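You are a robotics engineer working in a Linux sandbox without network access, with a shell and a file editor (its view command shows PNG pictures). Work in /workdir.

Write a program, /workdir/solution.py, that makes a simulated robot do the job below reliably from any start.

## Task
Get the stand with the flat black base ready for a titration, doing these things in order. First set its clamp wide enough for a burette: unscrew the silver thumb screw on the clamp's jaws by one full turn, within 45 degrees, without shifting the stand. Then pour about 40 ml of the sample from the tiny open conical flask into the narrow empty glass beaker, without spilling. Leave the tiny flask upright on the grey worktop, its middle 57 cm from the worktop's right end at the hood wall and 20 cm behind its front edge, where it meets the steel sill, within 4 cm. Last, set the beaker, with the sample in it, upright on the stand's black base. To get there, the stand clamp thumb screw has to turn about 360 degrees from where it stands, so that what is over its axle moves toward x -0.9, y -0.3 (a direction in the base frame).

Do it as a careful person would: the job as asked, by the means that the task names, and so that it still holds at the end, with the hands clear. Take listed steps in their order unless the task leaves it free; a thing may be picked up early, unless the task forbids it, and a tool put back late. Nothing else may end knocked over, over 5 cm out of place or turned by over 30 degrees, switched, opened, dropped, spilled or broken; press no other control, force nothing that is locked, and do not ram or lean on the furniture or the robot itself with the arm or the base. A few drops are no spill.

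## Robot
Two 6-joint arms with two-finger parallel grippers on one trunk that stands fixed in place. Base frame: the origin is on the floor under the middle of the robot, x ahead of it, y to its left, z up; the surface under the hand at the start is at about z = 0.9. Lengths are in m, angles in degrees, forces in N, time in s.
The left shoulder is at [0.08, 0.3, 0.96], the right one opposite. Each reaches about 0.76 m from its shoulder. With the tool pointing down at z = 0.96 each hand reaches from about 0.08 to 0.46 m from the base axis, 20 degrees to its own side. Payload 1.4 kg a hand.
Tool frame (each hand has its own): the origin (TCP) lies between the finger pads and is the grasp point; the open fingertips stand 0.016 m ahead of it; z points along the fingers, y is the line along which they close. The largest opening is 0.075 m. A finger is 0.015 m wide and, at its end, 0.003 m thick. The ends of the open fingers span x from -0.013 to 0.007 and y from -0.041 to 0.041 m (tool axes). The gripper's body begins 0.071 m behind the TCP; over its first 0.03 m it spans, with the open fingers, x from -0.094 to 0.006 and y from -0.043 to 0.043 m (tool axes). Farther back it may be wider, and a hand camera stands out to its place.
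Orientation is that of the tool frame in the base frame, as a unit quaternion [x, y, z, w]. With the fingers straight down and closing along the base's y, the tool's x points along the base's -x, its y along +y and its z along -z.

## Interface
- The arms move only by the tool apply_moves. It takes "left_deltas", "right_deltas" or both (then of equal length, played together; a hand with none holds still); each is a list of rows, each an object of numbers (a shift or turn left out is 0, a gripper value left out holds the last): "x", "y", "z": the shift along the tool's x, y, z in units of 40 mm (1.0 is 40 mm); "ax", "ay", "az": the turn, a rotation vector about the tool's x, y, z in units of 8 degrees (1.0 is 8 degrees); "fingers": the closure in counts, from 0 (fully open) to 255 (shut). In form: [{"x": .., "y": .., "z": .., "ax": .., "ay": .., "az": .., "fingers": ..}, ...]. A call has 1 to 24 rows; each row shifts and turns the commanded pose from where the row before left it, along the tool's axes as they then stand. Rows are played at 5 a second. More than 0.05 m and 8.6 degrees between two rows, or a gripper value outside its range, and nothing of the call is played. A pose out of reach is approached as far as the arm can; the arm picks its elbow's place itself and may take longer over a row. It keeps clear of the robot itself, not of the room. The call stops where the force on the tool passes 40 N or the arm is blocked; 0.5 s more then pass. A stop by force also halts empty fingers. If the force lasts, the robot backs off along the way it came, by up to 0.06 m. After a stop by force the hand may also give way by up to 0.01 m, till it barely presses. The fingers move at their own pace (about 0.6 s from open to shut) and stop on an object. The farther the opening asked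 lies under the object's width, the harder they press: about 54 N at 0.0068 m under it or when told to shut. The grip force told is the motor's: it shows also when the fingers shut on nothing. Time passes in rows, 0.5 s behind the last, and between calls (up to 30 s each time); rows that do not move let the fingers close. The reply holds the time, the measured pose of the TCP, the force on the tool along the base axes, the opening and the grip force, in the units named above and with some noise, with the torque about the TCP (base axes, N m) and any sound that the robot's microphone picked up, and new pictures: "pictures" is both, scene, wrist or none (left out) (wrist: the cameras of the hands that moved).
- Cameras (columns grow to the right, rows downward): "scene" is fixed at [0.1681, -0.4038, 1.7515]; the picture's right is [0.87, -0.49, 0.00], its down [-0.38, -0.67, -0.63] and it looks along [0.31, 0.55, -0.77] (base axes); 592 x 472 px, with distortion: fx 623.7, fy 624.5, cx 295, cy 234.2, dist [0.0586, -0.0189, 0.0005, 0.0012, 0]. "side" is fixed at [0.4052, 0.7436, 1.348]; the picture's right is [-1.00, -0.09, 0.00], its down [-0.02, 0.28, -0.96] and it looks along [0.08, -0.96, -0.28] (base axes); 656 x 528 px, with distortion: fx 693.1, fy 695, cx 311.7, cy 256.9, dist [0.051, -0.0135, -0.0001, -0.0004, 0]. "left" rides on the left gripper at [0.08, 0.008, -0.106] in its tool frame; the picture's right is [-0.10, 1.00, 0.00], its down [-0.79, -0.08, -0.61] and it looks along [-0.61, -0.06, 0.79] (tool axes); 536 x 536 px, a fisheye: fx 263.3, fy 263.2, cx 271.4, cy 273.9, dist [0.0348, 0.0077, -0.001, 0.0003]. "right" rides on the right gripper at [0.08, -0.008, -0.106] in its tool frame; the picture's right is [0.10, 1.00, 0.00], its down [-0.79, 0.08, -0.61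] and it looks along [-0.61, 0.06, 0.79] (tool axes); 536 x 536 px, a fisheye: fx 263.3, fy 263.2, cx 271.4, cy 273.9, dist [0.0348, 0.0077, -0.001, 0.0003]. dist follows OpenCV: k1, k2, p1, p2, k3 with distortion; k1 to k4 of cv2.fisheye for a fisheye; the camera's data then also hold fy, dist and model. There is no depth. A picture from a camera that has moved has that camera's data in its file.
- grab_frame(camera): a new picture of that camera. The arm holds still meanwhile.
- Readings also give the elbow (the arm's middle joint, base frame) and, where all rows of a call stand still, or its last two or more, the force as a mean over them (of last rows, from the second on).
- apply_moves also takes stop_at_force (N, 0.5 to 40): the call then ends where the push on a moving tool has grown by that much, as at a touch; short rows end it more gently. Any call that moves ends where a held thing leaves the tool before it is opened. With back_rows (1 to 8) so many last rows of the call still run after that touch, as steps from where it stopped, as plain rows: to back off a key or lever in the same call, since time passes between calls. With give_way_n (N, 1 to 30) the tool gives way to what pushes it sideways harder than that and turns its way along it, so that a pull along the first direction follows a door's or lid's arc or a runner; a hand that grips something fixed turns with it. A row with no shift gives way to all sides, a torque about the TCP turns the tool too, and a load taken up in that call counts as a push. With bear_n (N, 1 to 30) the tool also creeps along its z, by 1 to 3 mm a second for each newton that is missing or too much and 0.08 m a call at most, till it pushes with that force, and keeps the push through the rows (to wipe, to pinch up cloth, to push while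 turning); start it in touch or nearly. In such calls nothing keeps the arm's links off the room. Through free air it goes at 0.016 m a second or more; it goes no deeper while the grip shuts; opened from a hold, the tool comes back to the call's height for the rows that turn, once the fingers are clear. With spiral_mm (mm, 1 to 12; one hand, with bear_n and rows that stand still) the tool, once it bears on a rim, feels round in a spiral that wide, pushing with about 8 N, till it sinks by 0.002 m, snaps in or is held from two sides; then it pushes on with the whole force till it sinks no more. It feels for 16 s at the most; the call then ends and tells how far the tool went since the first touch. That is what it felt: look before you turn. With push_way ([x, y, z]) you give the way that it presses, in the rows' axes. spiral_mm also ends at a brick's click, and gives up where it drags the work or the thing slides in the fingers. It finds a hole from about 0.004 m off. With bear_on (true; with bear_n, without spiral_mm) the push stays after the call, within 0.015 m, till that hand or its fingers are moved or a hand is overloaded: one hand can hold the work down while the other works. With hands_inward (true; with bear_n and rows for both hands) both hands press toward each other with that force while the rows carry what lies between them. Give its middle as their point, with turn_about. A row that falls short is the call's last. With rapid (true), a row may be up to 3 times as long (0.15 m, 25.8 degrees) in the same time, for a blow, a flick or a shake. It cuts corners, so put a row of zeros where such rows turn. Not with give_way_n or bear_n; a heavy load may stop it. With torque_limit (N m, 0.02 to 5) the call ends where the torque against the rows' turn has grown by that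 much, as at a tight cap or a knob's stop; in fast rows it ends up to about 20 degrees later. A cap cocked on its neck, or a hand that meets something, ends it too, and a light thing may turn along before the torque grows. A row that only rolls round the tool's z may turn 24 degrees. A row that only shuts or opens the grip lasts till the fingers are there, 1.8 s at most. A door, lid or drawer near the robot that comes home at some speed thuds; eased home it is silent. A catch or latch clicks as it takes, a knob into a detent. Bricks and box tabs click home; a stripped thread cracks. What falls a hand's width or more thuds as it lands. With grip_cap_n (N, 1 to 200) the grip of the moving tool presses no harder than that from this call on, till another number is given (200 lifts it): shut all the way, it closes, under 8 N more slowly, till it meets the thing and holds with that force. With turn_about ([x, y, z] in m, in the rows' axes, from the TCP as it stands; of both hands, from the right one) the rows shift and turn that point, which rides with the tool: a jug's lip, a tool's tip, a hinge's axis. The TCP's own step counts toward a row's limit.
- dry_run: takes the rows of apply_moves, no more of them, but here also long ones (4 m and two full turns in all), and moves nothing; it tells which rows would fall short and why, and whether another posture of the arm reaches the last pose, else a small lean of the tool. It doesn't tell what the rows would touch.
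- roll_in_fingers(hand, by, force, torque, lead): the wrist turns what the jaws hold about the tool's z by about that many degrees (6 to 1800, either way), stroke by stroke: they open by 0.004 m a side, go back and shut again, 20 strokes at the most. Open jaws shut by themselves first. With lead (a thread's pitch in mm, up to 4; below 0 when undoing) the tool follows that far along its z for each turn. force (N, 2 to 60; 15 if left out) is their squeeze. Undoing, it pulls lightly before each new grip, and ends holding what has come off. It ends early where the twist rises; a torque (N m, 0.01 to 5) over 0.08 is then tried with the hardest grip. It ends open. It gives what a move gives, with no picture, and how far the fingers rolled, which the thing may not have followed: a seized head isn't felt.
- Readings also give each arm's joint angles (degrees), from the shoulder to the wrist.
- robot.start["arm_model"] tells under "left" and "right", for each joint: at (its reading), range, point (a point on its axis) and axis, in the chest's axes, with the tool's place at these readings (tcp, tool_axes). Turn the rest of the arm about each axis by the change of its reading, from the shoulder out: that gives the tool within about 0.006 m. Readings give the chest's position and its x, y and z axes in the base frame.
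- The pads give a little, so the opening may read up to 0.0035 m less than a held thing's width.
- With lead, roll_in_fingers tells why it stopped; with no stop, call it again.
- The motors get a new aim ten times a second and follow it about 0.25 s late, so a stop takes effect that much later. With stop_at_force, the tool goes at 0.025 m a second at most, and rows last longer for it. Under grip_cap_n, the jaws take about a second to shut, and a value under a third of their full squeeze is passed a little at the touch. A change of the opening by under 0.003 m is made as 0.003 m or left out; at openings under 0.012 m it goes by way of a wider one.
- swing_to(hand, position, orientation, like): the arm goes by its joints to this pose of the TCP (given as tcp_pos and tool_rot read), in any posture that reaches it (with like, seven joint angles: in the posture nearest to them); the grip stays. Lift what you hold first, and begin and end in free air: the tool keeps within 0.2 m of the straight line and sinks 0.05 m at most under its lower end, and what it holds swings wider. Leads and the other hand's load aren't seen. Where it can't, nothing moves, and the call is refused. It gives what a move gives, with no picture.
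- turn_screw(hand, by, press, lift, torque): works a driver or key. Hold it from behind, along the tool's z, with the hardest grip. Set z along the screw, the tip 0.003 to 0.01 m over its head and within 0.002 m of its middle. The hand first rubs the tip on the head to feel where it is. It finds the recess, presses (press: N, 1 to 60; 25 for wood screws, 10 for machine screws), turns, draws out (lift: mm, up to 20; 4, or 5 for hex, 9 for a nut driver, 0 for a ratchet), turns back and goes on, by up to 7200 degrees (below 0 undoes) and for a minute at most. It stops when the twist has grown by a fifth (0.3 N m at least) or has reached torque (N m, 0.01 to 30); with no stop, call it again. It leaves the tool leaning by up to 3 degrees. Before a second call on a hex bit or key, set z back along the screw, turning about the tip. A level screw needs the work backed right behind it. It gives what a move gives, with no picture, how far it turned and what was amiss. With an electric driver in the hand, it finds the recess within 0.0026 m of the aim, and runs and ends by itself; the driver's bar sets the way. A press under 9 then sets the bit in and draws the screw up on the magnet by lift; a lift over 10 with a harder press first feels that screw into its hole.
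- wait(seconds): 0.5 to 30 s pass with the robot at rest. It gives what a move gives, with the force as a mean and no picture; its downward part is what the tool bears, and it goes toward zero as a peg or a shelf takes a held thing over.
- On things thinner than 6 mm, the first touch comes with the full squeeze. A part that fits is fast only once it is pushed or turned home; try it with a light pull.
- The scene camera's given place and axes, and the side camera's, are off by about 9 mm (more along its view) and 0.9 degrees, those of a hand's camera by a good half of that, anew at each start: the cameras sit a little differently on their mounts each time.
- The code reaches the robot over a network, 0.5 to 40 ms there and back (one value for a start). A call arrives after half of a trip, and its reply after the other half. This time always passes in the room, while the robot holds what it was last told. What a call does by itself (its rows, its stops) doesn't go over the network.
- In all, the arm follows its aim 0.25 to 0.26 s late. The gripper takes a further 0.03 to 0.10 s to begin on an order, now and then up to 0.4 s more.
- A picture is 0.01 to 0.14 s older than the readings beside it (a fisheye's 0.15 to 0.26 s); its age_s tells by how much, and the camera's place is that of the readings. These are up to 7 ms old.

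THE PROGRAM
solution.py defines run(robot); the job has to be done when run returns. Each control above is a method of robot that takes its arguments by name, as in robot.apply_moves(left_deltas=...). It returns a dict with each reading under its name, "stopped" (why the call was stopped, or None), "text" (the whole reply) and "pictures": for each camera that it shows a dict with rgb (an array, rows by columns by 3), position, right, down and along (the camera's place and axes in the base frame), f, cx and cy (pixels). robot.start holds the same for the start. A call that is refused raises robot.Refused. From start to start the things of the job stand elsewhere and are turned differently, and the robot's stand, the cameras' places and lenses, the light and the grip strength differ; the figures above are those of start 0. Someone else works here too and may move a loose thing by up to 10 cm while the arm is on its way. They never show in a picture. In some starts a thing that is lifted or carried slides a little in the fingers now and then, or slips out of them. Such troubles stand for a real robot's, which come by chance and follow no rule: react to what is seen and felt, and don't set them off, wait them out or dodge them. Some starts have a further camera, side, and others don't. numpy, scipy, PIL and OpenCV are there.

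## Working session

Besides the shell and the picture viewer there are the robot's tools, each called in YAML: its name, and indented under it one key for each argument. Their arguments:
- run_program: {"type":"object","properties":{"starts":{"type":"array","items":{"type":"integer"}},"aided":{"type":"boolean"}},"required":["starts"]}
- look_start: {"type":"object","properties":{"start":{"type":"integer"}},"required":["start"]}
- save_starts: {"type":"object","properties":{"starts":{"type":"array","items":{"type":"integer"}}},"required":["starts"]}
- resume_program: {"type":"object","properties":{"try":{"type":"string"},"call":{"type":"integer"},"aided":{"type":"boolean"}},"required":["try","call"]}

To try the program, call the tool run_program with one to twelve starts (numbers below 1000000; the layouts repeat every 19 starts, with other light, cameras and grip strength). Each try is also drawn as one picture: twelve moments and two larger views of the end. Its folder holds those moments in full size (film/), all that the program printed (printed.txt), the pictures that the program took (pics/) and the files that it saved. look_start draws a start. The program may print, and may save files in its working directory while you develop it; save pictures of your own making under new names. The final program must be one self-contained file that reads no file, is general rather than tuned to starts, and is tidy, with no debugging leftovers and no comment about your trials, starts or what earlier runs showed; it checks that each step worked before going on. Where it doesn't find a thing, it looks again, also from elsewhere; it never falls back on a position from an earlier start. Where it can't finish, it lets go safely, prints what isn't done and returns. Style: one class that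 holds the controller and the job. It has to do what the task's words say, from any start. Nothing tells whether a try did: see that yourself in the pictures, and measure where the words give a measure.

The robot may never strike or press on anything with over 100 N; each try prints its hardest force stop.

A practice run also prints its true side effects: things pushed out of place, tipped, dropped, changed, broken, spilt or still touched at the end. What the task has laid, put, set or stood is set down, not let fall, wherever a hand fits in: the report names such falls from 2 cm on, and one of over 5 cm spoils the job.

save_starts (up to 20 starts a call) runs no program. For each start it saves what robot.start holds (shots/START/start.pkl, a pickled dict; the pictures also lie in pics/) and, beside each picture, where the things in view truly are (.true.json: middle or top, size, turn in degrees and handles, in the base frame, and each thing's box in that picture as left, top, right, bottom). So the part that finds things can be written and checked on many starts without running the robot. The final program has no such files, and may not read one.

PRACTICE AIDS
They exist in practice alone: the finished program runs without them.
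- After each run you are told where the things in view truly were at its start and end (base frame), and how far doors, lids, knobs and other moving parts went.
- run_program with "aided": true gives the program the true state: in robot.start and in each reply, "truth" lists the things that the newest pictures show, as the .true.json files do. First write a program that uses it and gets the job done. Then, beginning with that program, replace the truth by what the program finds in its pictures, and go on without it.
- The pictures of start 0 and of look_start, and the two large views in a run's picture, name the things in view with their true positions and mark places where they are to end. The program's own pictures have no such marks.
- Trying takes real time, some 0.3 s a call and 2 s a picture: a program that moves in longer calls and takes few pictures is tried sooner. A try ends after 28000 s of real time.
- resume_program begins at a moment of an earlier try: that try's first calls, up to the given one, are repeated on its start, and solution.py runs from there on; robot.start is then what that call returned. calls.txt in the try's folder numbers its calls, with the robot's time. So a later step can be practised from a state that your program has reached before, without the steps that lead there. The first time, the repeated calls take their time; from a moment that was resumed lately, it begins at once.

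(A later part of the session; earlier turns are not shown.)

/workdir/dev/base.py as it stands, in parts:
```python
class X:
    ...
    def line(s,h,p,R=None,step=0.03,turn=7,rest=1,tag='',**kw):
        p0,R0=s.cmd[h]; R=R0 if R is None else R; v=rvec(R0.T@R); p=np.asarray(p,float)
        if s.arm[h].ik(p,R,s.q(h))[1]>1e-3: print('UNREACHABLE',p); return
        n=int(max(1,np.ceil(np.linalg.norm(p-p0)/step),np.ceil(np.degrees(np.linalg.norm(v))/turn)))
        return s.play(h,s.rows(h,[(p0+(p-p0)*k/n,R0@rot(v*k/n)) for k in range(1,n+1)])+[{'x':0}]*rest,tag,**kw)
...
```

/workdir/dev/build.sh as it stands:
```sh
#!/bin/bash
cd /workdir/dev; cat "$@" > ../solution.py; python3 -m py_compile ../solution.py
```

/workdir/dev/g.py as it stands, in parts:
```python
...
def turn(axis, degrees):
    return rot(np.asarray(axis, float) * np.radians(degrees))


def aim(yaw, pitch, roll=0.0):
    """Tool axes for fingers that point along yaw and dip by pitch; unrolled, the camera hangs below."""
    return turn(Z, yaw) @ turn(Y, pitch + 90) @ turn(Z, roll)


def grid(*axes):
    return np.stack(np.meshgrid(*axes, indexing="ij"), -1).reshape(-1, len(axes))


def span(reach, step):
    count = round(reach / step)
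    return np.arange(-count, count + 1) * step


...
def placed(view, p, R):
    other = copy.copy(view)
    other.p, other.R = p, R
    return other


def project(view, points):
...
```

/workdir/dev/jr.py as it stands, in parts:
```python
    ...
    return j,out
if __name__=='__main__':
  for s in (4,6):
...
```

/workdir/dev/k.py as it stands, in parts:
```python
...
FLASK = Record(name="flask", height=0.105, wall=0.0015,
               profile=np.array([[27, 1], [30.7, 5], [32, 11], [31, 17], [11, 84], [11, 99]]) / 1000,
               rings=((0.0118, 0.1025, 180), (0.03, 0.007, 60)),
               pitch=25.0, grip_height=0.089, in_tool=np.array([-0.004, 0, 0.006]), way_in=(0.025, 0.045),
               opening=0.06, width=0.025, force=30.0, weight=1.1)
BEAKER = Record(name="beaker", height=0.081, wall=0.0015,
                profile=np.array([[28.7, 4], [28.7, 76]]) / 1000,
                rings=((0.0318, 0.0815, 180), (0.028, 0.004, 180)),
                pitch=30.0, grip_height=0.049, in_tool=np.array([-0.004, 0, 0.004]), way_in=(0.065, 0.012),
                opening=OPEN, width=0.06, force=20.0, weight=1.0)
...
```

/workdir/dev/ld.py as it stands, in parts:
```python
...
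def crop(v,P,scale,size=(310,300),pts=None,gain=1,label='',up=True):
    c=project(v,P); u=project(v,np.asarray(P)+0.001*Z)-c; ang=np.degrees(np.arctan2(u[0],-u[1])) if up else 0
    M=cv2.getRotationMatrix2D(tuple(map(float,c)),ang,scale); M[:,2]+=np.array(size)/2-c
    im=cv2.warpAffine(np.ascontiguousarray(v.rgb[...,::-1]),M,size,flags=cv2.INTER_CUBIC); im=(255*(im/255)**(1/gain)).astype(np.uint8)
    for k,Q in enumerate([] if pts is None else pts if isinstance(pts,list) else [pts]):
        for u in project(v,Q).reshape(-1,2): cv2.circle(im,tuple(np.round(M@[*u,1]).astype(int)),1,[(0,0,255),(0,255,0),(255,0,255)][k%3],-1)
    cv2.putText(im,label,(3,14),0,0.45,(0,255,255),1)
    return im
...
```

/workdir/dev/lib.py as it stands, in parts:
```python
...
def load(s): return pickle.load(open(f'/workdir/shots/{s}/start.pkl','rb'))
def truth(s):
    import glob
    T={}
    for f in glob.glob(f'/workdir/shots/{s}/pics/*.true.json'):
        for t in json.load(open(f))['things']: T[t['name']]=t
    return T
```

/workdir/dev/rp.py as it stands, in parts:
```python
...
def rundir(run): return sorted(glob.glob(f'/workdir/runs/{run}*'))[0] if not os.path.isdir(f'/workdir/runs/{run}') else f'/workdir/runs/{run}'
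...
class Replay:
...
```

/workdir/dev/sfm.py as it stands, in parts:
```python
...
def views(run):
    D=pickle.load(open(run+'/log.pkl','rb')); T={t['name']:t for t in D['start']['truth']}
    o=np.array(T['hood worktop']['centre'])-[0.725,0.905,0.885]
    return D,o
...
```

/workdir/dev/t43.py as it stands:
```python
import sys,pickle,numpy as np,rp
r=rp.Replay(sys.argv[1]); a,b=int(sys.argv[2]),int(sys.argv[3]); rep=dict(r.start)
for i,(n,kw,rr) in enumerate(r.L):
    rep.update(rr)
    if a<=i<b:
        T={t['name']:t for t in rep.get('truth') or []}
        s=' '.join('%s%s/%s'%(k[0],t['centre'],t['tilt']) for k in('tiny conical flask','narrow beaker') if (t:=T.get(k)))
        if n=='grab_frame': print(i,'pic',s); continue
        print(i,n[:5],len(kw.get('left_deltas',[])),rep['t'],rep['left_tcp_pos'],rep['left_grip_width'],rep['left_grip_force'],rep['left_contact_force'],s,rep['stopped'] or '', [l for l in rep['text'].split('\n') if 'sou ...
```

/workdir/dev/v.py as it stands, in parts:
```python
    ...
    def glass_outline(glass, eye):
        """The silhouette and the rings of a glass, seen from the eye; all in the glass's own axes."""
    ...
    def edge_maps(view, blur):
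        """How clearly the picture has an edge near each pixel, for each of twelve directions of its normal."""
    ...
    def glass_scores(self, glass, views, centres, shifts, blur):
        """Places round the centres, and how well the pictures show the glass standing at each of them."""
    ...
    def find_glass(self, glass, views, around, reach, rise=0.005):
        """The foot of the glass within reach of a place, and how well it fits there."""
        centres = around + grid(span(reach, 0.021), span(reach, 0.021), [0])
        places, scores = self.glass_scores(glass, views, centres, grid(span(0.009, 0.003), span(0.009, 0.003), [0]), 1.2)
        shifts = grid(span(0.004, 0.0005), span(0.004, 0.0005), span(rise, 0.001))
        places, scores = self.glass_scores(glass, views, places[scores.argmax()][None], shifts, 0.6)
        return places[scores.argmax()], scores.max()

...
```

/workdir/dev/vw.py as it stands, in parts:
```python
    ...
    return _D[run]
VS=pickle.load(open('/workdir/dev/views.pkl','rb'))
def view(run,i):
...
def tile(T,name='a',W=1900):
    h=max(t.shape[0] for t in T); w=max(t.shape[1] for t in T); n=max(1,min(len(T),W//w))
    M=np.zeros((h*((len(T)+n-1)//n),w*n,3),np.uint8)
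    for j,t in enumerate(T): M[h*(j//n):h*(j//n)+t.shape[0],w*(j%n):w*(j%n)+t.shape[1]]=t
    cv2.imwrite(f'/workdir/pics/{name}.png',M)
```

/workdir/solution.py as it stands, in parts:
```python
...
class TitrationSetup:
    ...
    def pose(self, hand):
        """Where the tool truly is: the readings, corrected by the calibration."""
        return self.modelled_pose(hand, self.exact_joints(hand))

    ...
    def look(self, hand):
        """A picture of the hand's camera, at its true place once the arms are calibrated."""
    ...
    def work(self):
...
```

View /workdir/pics/a.png

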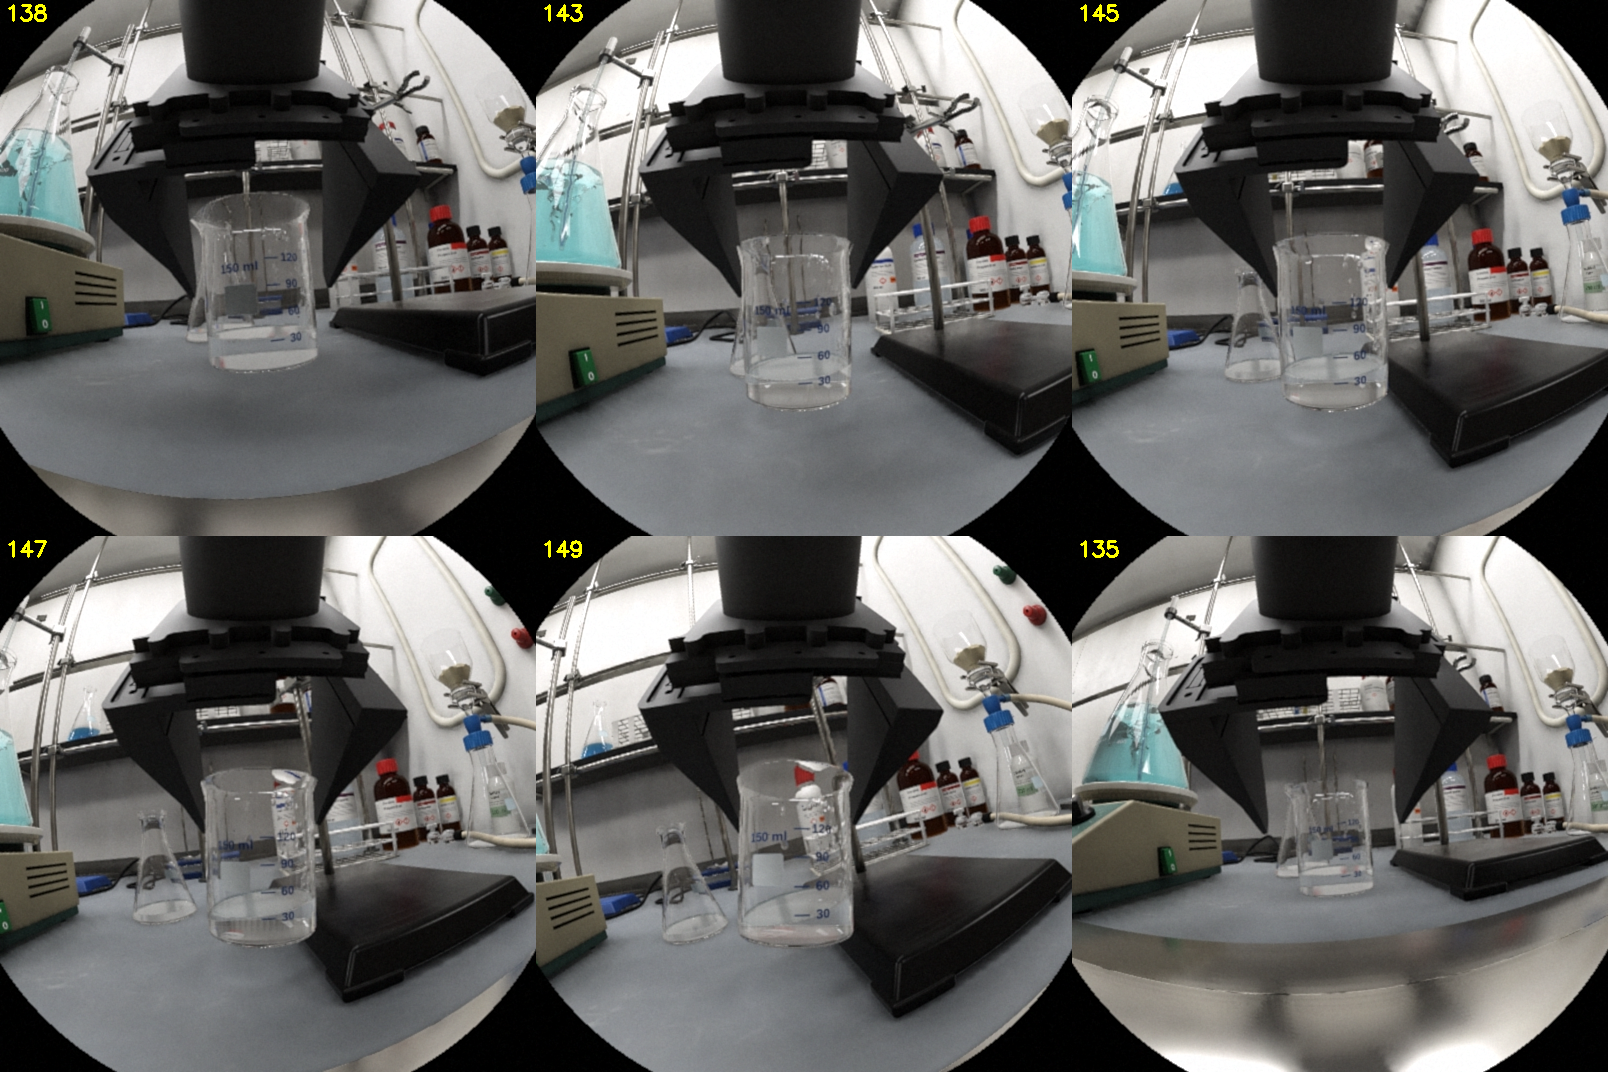

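```bash
cd /workdir/dev; export OMP_NUM_THREADS=1; python3 t43.py 018_start53 50 76 | cut -c1-170; python3 t43.py 018_start53 118 132 | cut -c1-170
```

```text
50 pic t[0.531, 0.153, 0.953]/0 n[0.433, 0.092, 0.941]/0
51 apply 1 97.0 [0.5257, 0.1583, 0.9705] 0.0277 29.1 [-0.6, 0.0, 1.1] t[0.531, 0.153, 0.953]/0 n[0.433, 0.092, 0.941]/0  
52 wait 0 98.1 [0.5257, 0.1583, 0.9705] 0.0277 28.5 [-0.9, 0.3, 1.6] t[0.531, 0.153, 0.953]/0 n[0.433, 0.092, 0.941]/0  
53 apply 7 100.0 [0.5247, 0.1614, 0.9934] 0.0277 30.2 [-3.7, -0.4, -4.5] t[0.526, 0.155, 0.953]/0 n[0.433, 0.092, 0.941]/0  
54 pic t[0.526, 0.155, 0.953]/0 n[0.433, 0.092, 0.941]/0
55 apply 11 103.2 [0.4753, 0.1689, 0.9976] 0.0277 30.0 [3.3, -0.7, -1.1] t[0.477, 0.164, 0.958]/1 n[0.433, 0.092, 0.941]/0  
56 pic t[0.477, 0.164, 0.958]/1 n[0.433, 0.092, 0.941]/0
57 apply 11 106.1 [0.4487, 0.1744, 0.998] 0.0277 29.5 [3.5, -1.9, -0.5] t[0.45, 0.168, 0.958]/1 n[0.433, 0.092, 0.941]/0  
58 pic t[0.45, 0.168, 0.958]/1 n[0.433, 0.092, 0.941]/0
59 apply 11 109.0 [0.4469, 0.1808, 0.9958] 0.0277 29.7 [-3.2, -1.0, -3.2] t[0.447, 0.174, 0.955]/0 n[0.433, 0.092, 0.941]/0  
60 pic t[0.447, 0.174, 0.955]/0 n[0.433, 0.092, 0.941]/0
61 apply 13 112.4 [0.4416, 0.1533, 1.0033] 0.0277 29.8 [-2.9, 0.7, -3.9] t[0.447, 0.163, 0.964]/23 n[0.433, 0.092, 0.941]/0  
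62 pic t[0.447, 0.163, 0.964]/23 n[0.433, 0.092, 0.941]/0
63 apply 13 115.7 [0.4468, 0.1291, 1.0077] 0.0277 29.7 [-1.2, 1.4, -1.0] t[0.461, 0.155, 0.978]/48 n[0.433, 0.092, 0.941]/0  
64 pic t[0.461, 0.155, 0.978]/48 n[0.433, 0.092, 0.941]/0
65 pic t[0.461, 0.155, 0.978]/48 n[0.433, 0.092, 0.941]/0
66 apply 8 118.3 [0.449, 0.125, 1.0037] 0.0277 30.0 [-0.1, -0.1, 1.3] t[0.467, 0.154, 0.982]/59 n[0.433, 0.092, 0.941]/0  
67 apply 5 119.8 [0.4483, 0.1247, 1.004] 0.0277 29.9 [-0.8, 0.4, 0.8] t[0.468, 0.154, 0.983]/62 n[0.433, 0.092, 0.941]/0  
68 wait 0 121.9 [0.4483, 0.1247, 1.0039] 0.0277 29.8 [-0.7, 0.1, 0.8] t[0.468, 0.154, 0.983]/62 n[0.433, 0.092, 0.941]/0  
69 pic t[0.468, 0.154, 0.983]/62 n[0.433, 0.092, 0.941]/0
70 apply 5 123.6 [0.4494, 0.1245, 1.0047] 0.0277 29.9 [0.1, 1.3, -0.3] t[0.47, 0.154, 0.986]/65 n[0.433, 0.092, 0.941]/0  
71 wait 0 125.7 [0.4493, 0.1245, 1.0047] 0.0277 29.6 [0.0, 0.2, 0.7] t[0.47, 0.154, 0.986]/65 n[0.433, 0.092, 0.941]/0  
72 pic t[0.47, 0.154, 0.986]/65 n[0.433, 0.092, 0.941]/0
73 apply 5 127.5 [0.4497, 0.1242, 1.0057] 0.0277 29.7 [0.3, 0.1, 0.4] t[0.47, 0.155, 0.989]/68 n[0.433, 0.092, 0.941]/0  
74 wait 0 129.5 [0.4497, 0.1242, 1.0056] 0.0277 29.6 [0.4, 0.0, 1.2] t[0.47, 0.155, 0.989]/68 n[0.433, 0.092, 0.941]/0  
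75 pic t[0.47, 0.155, 0.989]/68 n[0.433, 0.092, 0.941]/0
118 apply 12 196.6 [0.5843, 0.0882, 0.9978] 0.0277 29.7 [-4.9, 1.8, -2.1] t[0.589, 0.08, 0.957]/5 n[0.433, 0.092, 0.941]/0  
119 pic t[0.589, 0.08, 0.957]/5 n[0.433, 0.092, 0.941]/0
120 apply 12 199.7 [0.6115, 0.074, 0.9985] 0.0277 29.3 [-6.1, 2.4, -2.7] t[0.616, 0.067, 0.958]/5 n[0.433, 0.092, 0.941]/0  
121 pic t[0.616, 0.067, 0.958]/5 n[0.433, 0.092, 0.941]/0
122 apply 12 202.7 [0.62, 0.0817, 0.9955] 0.0277 29.2 [5.3, -2.9, 0.7] t[0.624, 0.072, 0.955]/5 n[0.433, 0.092, 0.941]/0  
123 pic t[0.624, 0.072, 0.955]/5 n[0.433, 0.092, 0.941]/0
124 apply 12 205.7 [0.6013, 0.1161, 0.9963] 0.0277 28.9 [5.0, -2.4, 0.6] t[0.606, 0.107, 0.956]/5 n[0.433, 0.092, 0.941]/0  
125 apply 4 207.1 [0.6018, 0.1155, 0.9942] 0.0277 28.9 [2.2, -0.5, 0.9] t[0.606, 0.107, 0.954]/5 n[0.433, 0.092, 0.941]/0  
126 apply 4 208.4 [0.6031, 0.1155, 0.9935] 0.0277 29.6 [-2.0, -0.1, 3.5] t[0.607, 0.106, 0.954]/5 n[0.433, 0.092, 0.941]/0  
127 apply 2 209.4 [0.6032, 0.1154, 0.9937] 0.0277 28.8 [1.5, -0.8, 1.9] t[0.608, 0.106, 0.954]/5 n[0.433, 0.092, 0.941]/0  
128 apply 1 210.3 [0.6033, 0.1155, 0.9936] 0.0597 0.1 [0.8, -0.9, 2.3] t[0.612, 0.104, 0.953]/0 n[0.433, 0.092, 0.941]/0  
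129 apply 7 212.3 [0.5808, 0.128, 1.0359] 0.0597 0.0 [0.5, -0.4, -2.2] t[0.612, 0.104, 0.953]/0 n[0.433, 0.092, 0.941]/0  
130 apply 3 213.4 [0.5805, 0.1281, 1.0535] 0.0597 0.1 [-0.4, 0.5, -2.7] t[0.612, 0.104, 0.953]/0 n[0.433, 0.092, 0.941]/0  
131 apply 1 214.4 [0.5805, 0.1275, 1.0557] 0.0745 0.1 [0.1, -0.6, -1.9] t[0.612, 0.104, 0.953]/0 n[0.433, 0.092, 0.941]/0  
```

```bash
cd /workdir/dev; export OMP_NUM_THREADS=1; cat > cap.py <<'E'
# replay a run through its own solution.py and keep each hand view with the job's state
import sys,os,pickle,importlib.util,numpy as np,rp,time
def capture(run):
    d=rp.rundir(run); out=d+'/views.pkl'
    if os.path.exists(out): return pickle.load(open(out,'rb'))
    spec=importlib.util.spec_from_file_location('old',d+'/solution.py'); M=importlib.util.module_from_spec(spec); spec.loader.exec_module(M); M.say=lambda *a:None
    r=rp.Replay(run); j=M.TitrationSetup(r); V=[]; look=j.look
    def lk(h):
        v=look(h); v.call=r.n-1; v.tool=j.pose(h); v.truth={t['name']:t for t in j.reading.get('truth') or []}; v.t=j.reading['t']
        v.feet=dict(j.feet); v.held=j.held.name if j.held else None; v.hold=None if j.hold is None else np.array(j.hold); v.tilt=j.tilt; V.append(v); return v
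    j.look=lk
    try: j.work()
    except (rp.End,M.Trouble) as e: print('ended',repr(e))
    for v in V:
        for k in('looks','rays'): v.__dict__.pop(k,None)
    res=dict(views=V,base=j.base,corner=j.corner,start={t['name']:t for t in r.start.get('truth') or []},errors={h:(a.errors,a.mount) for h,a in j.arms.items()})
    pickle.dump(res,open(out,'wb')); return res
if __name__=='__main__':
    for run in sys.argv[1:]: t=time.time(); print(run,len(capture(run)['views']),time.time()-t)
E
(python3 cap.py 018_start17 018_start33 & python3 cap.py 018_start53 018_start29; wait); df -h /workdir | tail -1
```

```text
018_start17 43 39.46009945869446
018_start33 55 40.823718547821045
ended Mishap('the flask is not where it was')
018_start53 83 82.61494326591492
018_start29 52 40.53789782524109
/dev/vda        252G  4.7G   77G   6% /
```

```bash
cd /workdir/dev; export OMP_NUM_THREADS=1; cat > t45.py <<'E'
from ld import *
from cap import capture
T=[]
for run,calls in (('018_start33',None),('018_start29',None),('018_start17',None)):
    C=capture(run); V=[v for v in C['views'][16:]]
    print(run,[(v.call,v.held and v.held[0],round(v.tilt)) for v in V])
E
python3 t45.py
```

```text
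018_start33 [(38, None, 0), (40, None, 0), (43, None, 0), (45, None, 0), (48, None, 0), (53, 'f', 0), (55, 'f', 0), (57, 'f', 25), (59, 'f', 50), (60, 'f', 50), (64, 'f', 65), (67, 'f', 68), (70, 'f', 71), (73, 'f', 74), (76, 'f', 77), (79, 'f', 80), (82, 'f', 83), (85, 'f', 86), (88, 'f', 89), (91, 'f', 92), (93, 'f', 92), (96, 'f', 95), (98, 'f', 95), (101, 'f', 96), (103, 'f', 96), (105, 'f', 50), (107, 'f', 0), (109, 'f', 0), (111, 'f', 0), (113, 'f', 0), (128, None, 0), (130, None, 0), (133, None, 0), (135, None, 0), (138, None, 0), (143, 'b', 0), (145, 'b', 0), (147, 'b', 0), (149, 'b', 0)]
018_start29 [(38, None, 0), (40, None, 0), (42, None, 0), (45, None, 0), (47, None, 0), (50, None, 0), (55, 'f', 0), (57, 'f', 0), (59, 'f', 0), (61, 'f', 25), (63, 'f', 50), (64, 'f', 50), (68, 'f', 65), (71, 'f', 68), (74, 'f', 71), (77, 'f', 74), (80, 'f', 77), (83, 'f', 80), (86, 'f', 83), (89, 'f', 86), (92, 'f', 89), (95, 'f', 92), (98, 'f', 95), (100, 'f', 95), (102, 'f', 50), (104, 'f', 0), (106, 'f', 0), (108, 'f', 0), (124, None, 0), (126, None, 0), (129, None, 0), (131, None, 0), (134, None, 0), (139, 'b', 0), (141, 'b', 0), (143, 'b', 0)]
018_start17 [(38, None, 0), (40, None, 0), (42, None, 0), (45, None, 0), (47, None, 0), (50, None, 0), (55, 'f', 0), (57, 'f', 0), (59, 'f', 0), (61, 'f', 25), (63, 'f', 50), (64, 'f', 50), (67, 'f', 50), (69, 'f', 0), (71, 'f', 0), (73, 'f', 0), (75, 'f', 0), (77, 'f', 0), (91, None, 0), (93, None, 0), (95, None, 0), (98, None, 0), (100, None, 0), (103, None, 0), (107, 'b', 0), (109, 'b', 0), (111, 'b', 0)]
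```

```bash
cd /workdir/dev; export OMP_NUM_THREADS=1; cat > t46.py <<'E'
from ld import *
from cap import capture
j=TitrationSetup.__new__(TitrationSetup)
def unwrap(v,foot,r=0.0287,label=''):
    f=np.arctan2(*(v.p-foot)[1::-1]); a=f+np.radians(np.linspace(-75,75,380)); h=np.arange(0.085,-0.005,-0.0002)
    P=foot+np.stack(np.broadcast_arrays(r*np.cos(a)[None],r*np.sin(a)[None],h[:,None]),-1)
    uv=project(v,P).astype(np.float32); im=cv2.remap(np.ascontiguousarray(v.rgb[...,::-1]),uv[...,0],uv[...,1],cv2.INTER_CUBIC)
    m=np.median(im,(0,1)); im=np.clip((im-m)*2.2+128,0,255).astype(np.uint8)
    for z in range(0,85,5):
        y=int(round((0.085-z/1000)/0.0002)); cv2.line(im,(0,y),(14 if z%10==0 else 7,y),(0,0,255),1); cv2.line(im,(366,y),(380,y),(0,0,255),1)
        if z%10==0: cv2.putText(im,str(z),(16,y+4),0,0.35,(0,0,255),1)
    cv2.putText(im,label,(60,14),0,0.45,(0,255,255),1); return im
if __name__=='__main__':
  T=[]
  for run,calls in (('018_start33',(103,128,130,138)),('018_start29',(100,124,126,134)),('018_start17',(63,64,93,103))):
    C=capture(run); V={v.call:v for v in C['views']}
    for c in calls:
        v=V[c]; feet=[w for w in C['views'] if w.call>c][1].feet if c in(128,124,93) else v.feet
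        foot,s=j.find_glass(BEAKER,[v],feet['beaker'],0,rise=0)
        g=[]
        T.append(unwrap(v,foot,label='%s %d %.2f'%(run[-2:],c,s)))
  tile(T,W=1530)
E
python3 t46.py
```

```text
(no output)
```

View /workdir/pics/a.png

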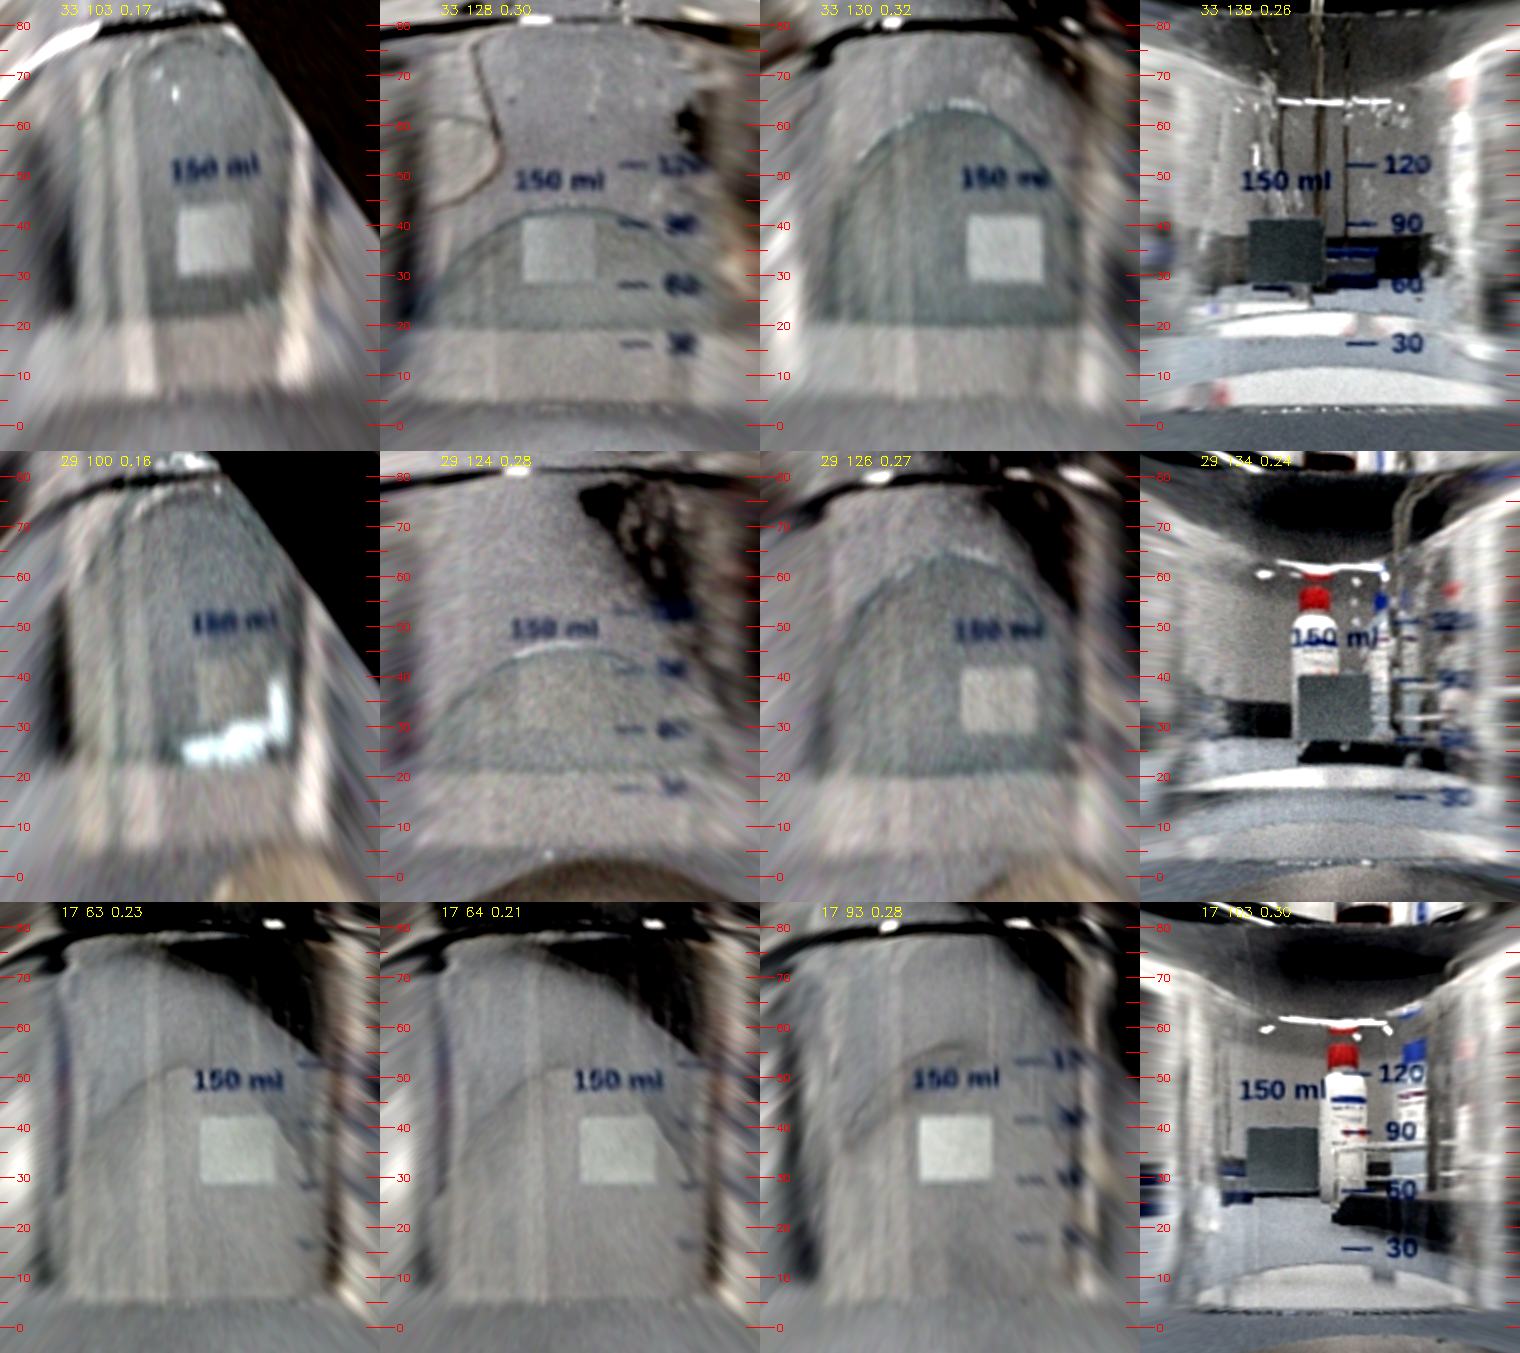

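```bash
cd /workdir/dev; export OMP_NUM_THREADS=1; cat > t47.py <<'E'
from ld import *
from cap import capture
j=TitrationSetup.__new__(TitrationSetup)
G={'flask':FLASK,'beaker':BEAKER}
def fit(v,leans=(-8,-4,0,4,8)):
    g=G[v.held]; p,R=v.tool; best=[]
    for lean in leans:
        ax0=R@aim(0,g.pitch).T; ax=ax0@turn(Y,lean); foot=p+R@v.hold+g.grip_height*(ax0-ax)@Z
        own=placed(v,(v.p-foot)@ax,ax.T@v.R)
        pl,sc=j.glass_scores(g,[own],np.outer(np.arange(-0.03,0.007,0.006),Z),grid(span(.006,.0015),span(.003,.001),span(.003,.001)),0.8)
        k=sc.argmax(); far=np.abs(pl[:,2]-pl[k,2])>0.008
        best.append((sc[k],lean,pl[k],sc[far].max()))
    b=max(best,key=lambda b:b[0]); return b,max(x[3] if abs(x[2][2]-b[2][2])<0.008 else x[0] for x in best),best[len(leans)//2]
for run in sys.argv[1:]:
    C=capture(run); print(run)
    for v in C['views']:
        if v.held and (v.tilt<=50 or v.call%4==0):
            t=time.time(); b,far,z=fit(v); T=v.truth.get({'flask':'tiny conical flask','beaker':'narrow beaker'}[v.held],{})
            print(v.call,v.held[0],round(v.tilt),'%.2f'%b[0],b[1],(b[2]*1000).round(),'far %.2f'%far,'| 0: %.2f %.0f far %.2f'%(z[0],z[2][2]*1000,z[3]),T.get('tilt'))
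E
python3 t47.py 018_start33 018_start53 | awk '{printf "%s\n",$0}' | cut -c1-90
```

```text
018_start33
53 f 0 0.22 -8 [ 6.  0. -2.] far 0.17 | 0: 0.21 1 far 0.17 4
55 f 0 0.21 -8 [ 6.  0. -2.] far 0.14 | 0: 0.20 3 far 0.12 1
57 f 25 0.22 -4 [ 6. -1. -0.] far 0.17 | 0: 0.18 3 far 0.15 25
59 f 50 0.23 -4 [ 6.  0. -1.] far 0.17 | 0: 0.19 -2 far 0.16 50
60 f 50 0.22 -4 [ 6.  0. -1.] far 0.17 | 0: 0.19 -2 far 0.17 50
64 f 65 0.21 -8 [ 6.  1. -6.] far 0.17 | 0: 0.19 -2 far 0.17 65
76 f 77 0.22 -8 [ 6.  1. -5.] far 0.18 | 0: 0.17 -1 far 0.16 77
88 f 89 0.22 -8 [ 6. -1. -3.] far 0.18 | 0: 0.17 -8 far 0.17 89
96 f 95 0.23 -8 [ 5.  0. -2.] far 0.17 | 0: 0.18 1 far 0.16 94
105 f 50 0.24 -8 [ 6.  0. -2.] far 0.17 | 0: 0.19 3 far 0.16 50
107 f 0 0.22 -4 [ 6. -1. -0.] far 0.14 | 0: 0.20 1 far 0.11 1
109 f 0 0.23 -8 [ 5.  0. -1.] far 0.18 | 0: 0.20 2 far 0.14 1
111 f 0 0.25 -4 [ 6.  0. -0.] far 0.17 | 0: 0.21 2 far 0.15 1
113 f 0 0.24 -8 [ 6.  0. -2.] far 0.15 | 0: 0.22 2 far 0.15 1
143 b 0 0.17 0 [ 2.  3. -4.] far 0.17 | 0: 0.17 -4 far 0.17 4
145 b 0 0.21 -4 [ 0.  3. -7.] far 0.19 | 0: 0.18 -17 far 0.18 3
147 b 0 0.19 0 [  0.   3. -18.] far 0.16 | 0: 0.19 -18 far 0.15 7
149 b 0 0.18 -8 [ -6.   3. -10.] far 0.17 | 0: 0.15 -15 far 0.14 16
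018_start53
54 f 0 0.26 -8 [ -6.   0. -21.] far 0.21 | 0: 0.25 -23 far 0.14 0
56 f 0 0.25 0 [  3.   0. -23.] far 0.23 | 0: 0.25 -23 far 0.17 1
58 f 0 0.25 -8 [ -3.   0. -23.] far 0.20 | 0: 0.22 -23 far 0.18 1
60 f 0 0.20 -4 [  2.   0. -20.] far 0.20 | 0: 0.20 -29 far 0.18 0
62 f 25 0.24 -8 [  6.  -1. -29.] far 0.20 | 0: 0.19 -22 far 0.17 23
64 f 50 0.26 -8 [ -5.   0. -22.] far 0.25 | 0: 0.24 -22 far 0.13 48
65 f 50 0.26 -8 [  6.  -1. -31.] far 0.26 | 0: 0.23 -21 far 0.14 48
72 f 68 0.27 -8 [ -3.   0. -22.] far 0.20 | 0: 0.22 -23 far 0.15 65
84 f 80 0.26 -8 [ -2.  -1. -23.] far 0.16 | 0: 0.22 -23 far 0.15 77
96 f 92 0.26 -8 [  0.   0. -22.] far 0.20 | 0: 0.21 -20 far 0.15 89
104 f 97 0.25 -4 [  3.   0. -22.] far 0.13 | 0: 0.19 -21 far 0.10 95
113 f 50 0.25 -4 [  3.   0. -21.] far 0.19 | 0: 0.20 -20 far 0.13 48
115 f 0 0.19 -8 [  2.   0. -21.] far 0.18 | 0: 0.17 -17 far 0.15 5
117 f 0 0.33 -8 [  2.   0. -22.] far 0.22 | 0: 0.25 -23 far 0.17 5
119 f 0 0.29 -8 [  5.   0. -24.] far 0.19 | 0: 0.21 -19 far 0.15 5
121 f 0 0.29 -8 [  2.   0. -22.] far 0.20 | 0: 0.23 -20 far 0.16 5
123 f 0 0.31 -8 [  2.   0. -22.] far 0.19 | 0: 0.22 -16 far 0.16 5
150 b 0 0.17 8 [-6. -1.  4.] far 0.13 | 0: 0.16 -0 far 0.10 1
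182 b 0 0.17 0 [-2.  3. -0.] far 0.12 | 0: 0.17 -0 far 0.10 2
214 b 0 0.17 4 [ 2. -1. -0.] far 0.14 | 0: 0.17 -2 far 0.11 0
259 b 0 0.16 0 [-6.  0. -0.] far 0.12 | 0: 0.16 -0 far 0.10 1
```

```bash
cd /workdir/dev; export OMP_NUM_THREADS=1; cat > t48.py <<'E'
from ld import *
from cap import capture
j=TitrationSetup.__new__(TitrationSetup)
G={'flask':FLASK,'beaker':BEAKER}; T=[]
for run,calls in (('018_start33',(53,59,88,113,143)),('018_start53',(54,64,117,150,182)),('018_start29',(55,63,108,139,143))):
    V={v.call:v for v in capture(run)['views']}
    for c in calls:
        v=V[c]; g=G[v.held]; p,R=v.tool; ax=R@aim(0,g.pitch).T; foot=p+R@v.hold
        own=placed(v,(v.p-foot)@ax,ax.T@v.R); pts=j.glass_outline(g,own.p)[0]
        T.append(crop(own,np.array([0,0,0.045]),1.5,(370,440),pts[::2],gain=1.1,label='%s %d'%(run[-2:],c)))
tile(T)
E
python3 t48.py
```

```text
(no output)
```

View /workdir/pics/a.png

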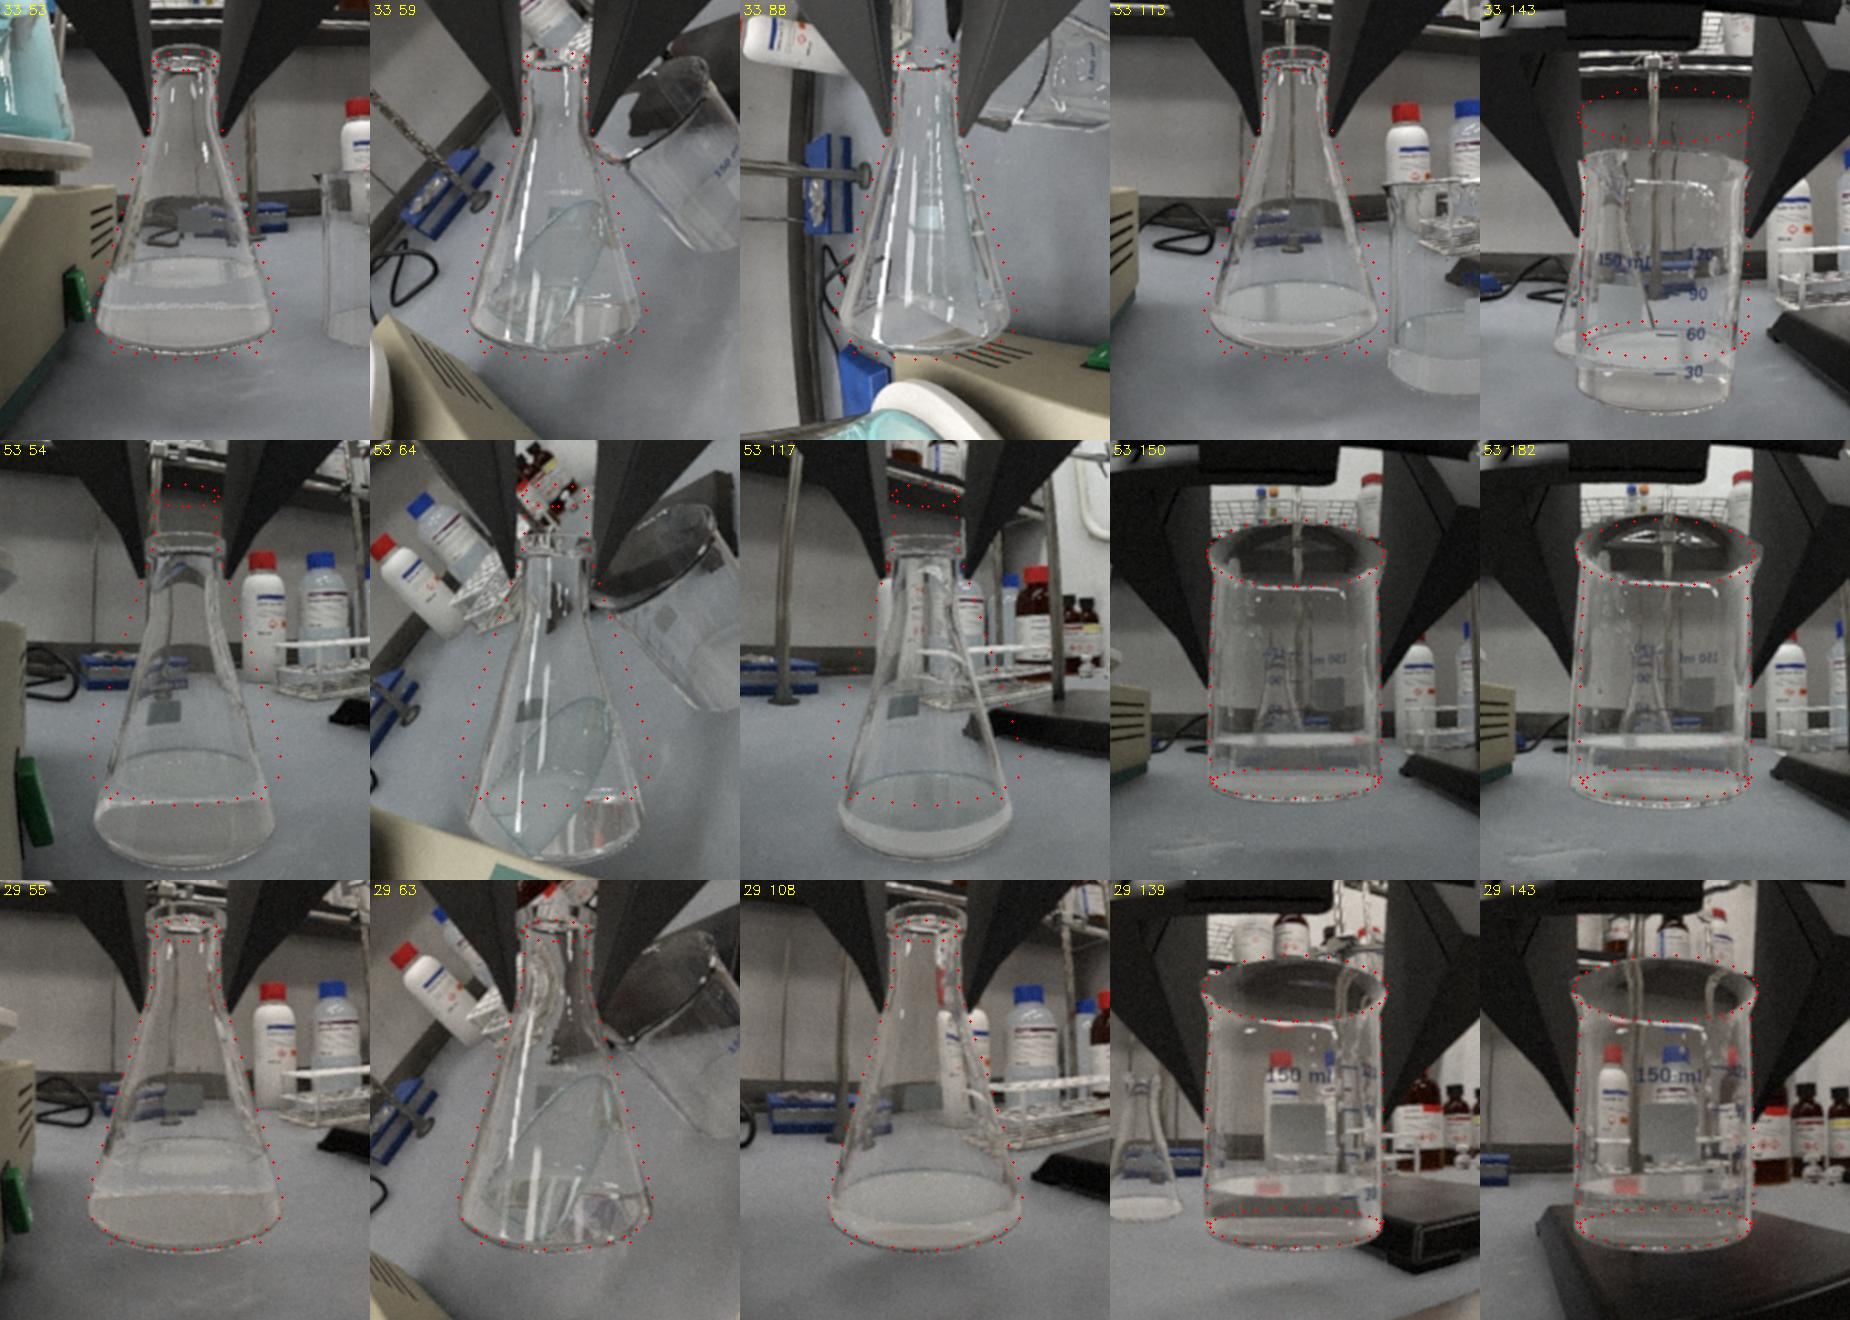

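```bash
cd /workdir/dev; export OMP_NUM_THREADS=1; cat > t49.py <<'E'
from ld import *
from cap import capture
import copy
j=TitrationSetup.__new__(TitrationSetup)
G={'flask':FLASK,'beaker':BEAKER}
TRUE={('018_start33','beaker'):-19,('018_start53','flask'):-22}
zs=np.arange(-0.032,0.0071,0.001)
def parts(g):
    P={}
    def rg(*r): q=copy.copy(g); q.profile=np.array([[0.0287,0.04],[0.0287,0.0401]]); q.rings=(r,); return q
    q=copy.copy(g); q.rings=(); P['sil']=q
    if g is BEAKER:
        P['rim']=rg(0.0318,0.0815,180); P['foot']=rg(0.028,0.004,180); P['near3']=rg(0.0285,0.003,70); P['near1']=rg(0.027,0.001,70); P['rimn']=rg(0.0318,0.081,75)
    else:
        P['rim']=rg(0.0118,0.1025,180); P['foot']=rg(0.03,0.007,60); P['near3']=rg(0.0295,0.004,70); P['near1']=rg(0.027,0.002,70); P['rimn']=rg(0.013,0.105,80)
    return P
D=[]
for run in ('018_start17','018_start33','018_start53','018_start29'):
    for v in capture(run)['views']:
        if v.held and (v.tilt<=50 or v.call%4==0) and not(run[-2:]=='33' and v.call>146):
            g=G[v.held]; p,R=v.tool; S_={}
            maps={b:j.edge_maps(v,b) for b in(1.0,1.8)}
            for b in maps:
              j.edge_maps=lambda view,blur:maps[blur]
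              for name,q in parts(g).items():
                out=[]
                for lean in (-4,0,4):
                    ax0=R@aim(0,g.pitch).T; ax=ax0@turn(Y,lean); foot=p+R@v.hold+g.grip_height*(ax0-ax)@Z
                    own=placed(v,(v.p-foot)@ax,ax.T@v.R)
                    pl,sc=j.glass_scores(q,[own],np.outer(zs[2::5],Z),grid(span(.006,.002),span(.002,.001),span(.002,.001)),b)
                    out.append(sc.reshape(8,7,5,5).transpose(0,3,1,2).reshape(40,-1))
                S_[name,b]=np.hstack(out)
              del j.edge_maps
            D.append((run[-2:],v.call,v.held,v.tilt,TRUE.get((run,v.held),0),S_))
pickle.dump(D,open('t49.pkl','wb'))
E
time python3 t49.py; cat > t50.py <<'E'
import pickle,numpy as np,itertools
D=pickle.load(open('t49.pkl','rb')); zs=np.arange(-32,8)
for g in('flask','beaker'):
    R=[]
    for b in(1.0,1.8):
      for w in itertools.product((0,1,2),(0,1),(0,1),(0,1),(0,1),(0,1)):
        if not sum(w): continue
        m=[]
        for run,c,h,tilt,true,S in D:
            if h!=g: continue
            s=(sum(x*S[n,b] for x,n in zip(w,('sil','rim','foot','near3','near1','rimn')))/sum(w)).max(1)
            near=np.abs(zs-true)<=5; far=np.abs(zs-true)>=9
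            m.append(s[near].max()-s[far].max())
        R.append((np.min(m),np.percentile(m,10),np.median(m),b,w))
    R.sort(reverse=True); print(g,len(m))
    for r in R[:8]: print('  %.3f %.3f %.3f'%r[:3],r[3:])
    print([('%.3f %.3f'%(r[0],r[2]),r[3]) for r in R if r[4]==((2,1,1,0,0,0))])
E
python3 t50.py
```

```text
flask 57
  0.039 0.052 0.115 (1.0, (1, 0, 1, 1, 0, 1))
  0.031 0.049 0.102 (1.0, (1, 0, 1, 0, 1, 1))
  0.030 0.042 0.099 (1.0, (2, 0, 1, 1, 1, 1))
  0.029 0.043 0.087 (1.0, (2, 1, 1, 0, 1, 1))
  0.028 0.047 0.094 (1.0, (2, 1, 1, 1, 0, 1))
  0.027 0.048 0.101 (1.8, (1, 0, 1, 1, 0, 1))
  0.026 0.061 0.121 (1.0, (1, 0, 1, 0, 0, 1))
  0.023 0.033 0.077 (1.8, (2, 1, 1, 0, 0, 1))
[('0.001 0.086', 1.0), ('-0.010 0.074', 1.8)]
beaker 12
  0.046 0.047 0.097 (1.0, (0, 1, 0, 0, 1, 0))
  0.043 0.046 0.092 (1.0, (0, 1, 0, 1, 1, 0))
  0.042 0.057 0.117 (1.0, (0, 0, 0, 0, 1, 0))
  0.040 0.041 0.078 (1.8, (0, 1, 0, 0, 1, 0))
  0.038 0.048 0.080 (1.8, (0, 1, 0, 1, 1, 0))
  0.037 0.038 0.079 (1.0, (1, 1, 0, 0, 1, 0))
  0.033 0.042 0.100 (1.0, (0, 1, 0, 1, 0, 0))
  0.032 0.040 0.055 (1.8, (2, 0, 1, 1, 1, 0))
[('0.006 0.037', 1.8), ('0.005 0.044', 1.0)]
real	0m17.121s
user	0m16.265s
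sys	0m0.586s
```

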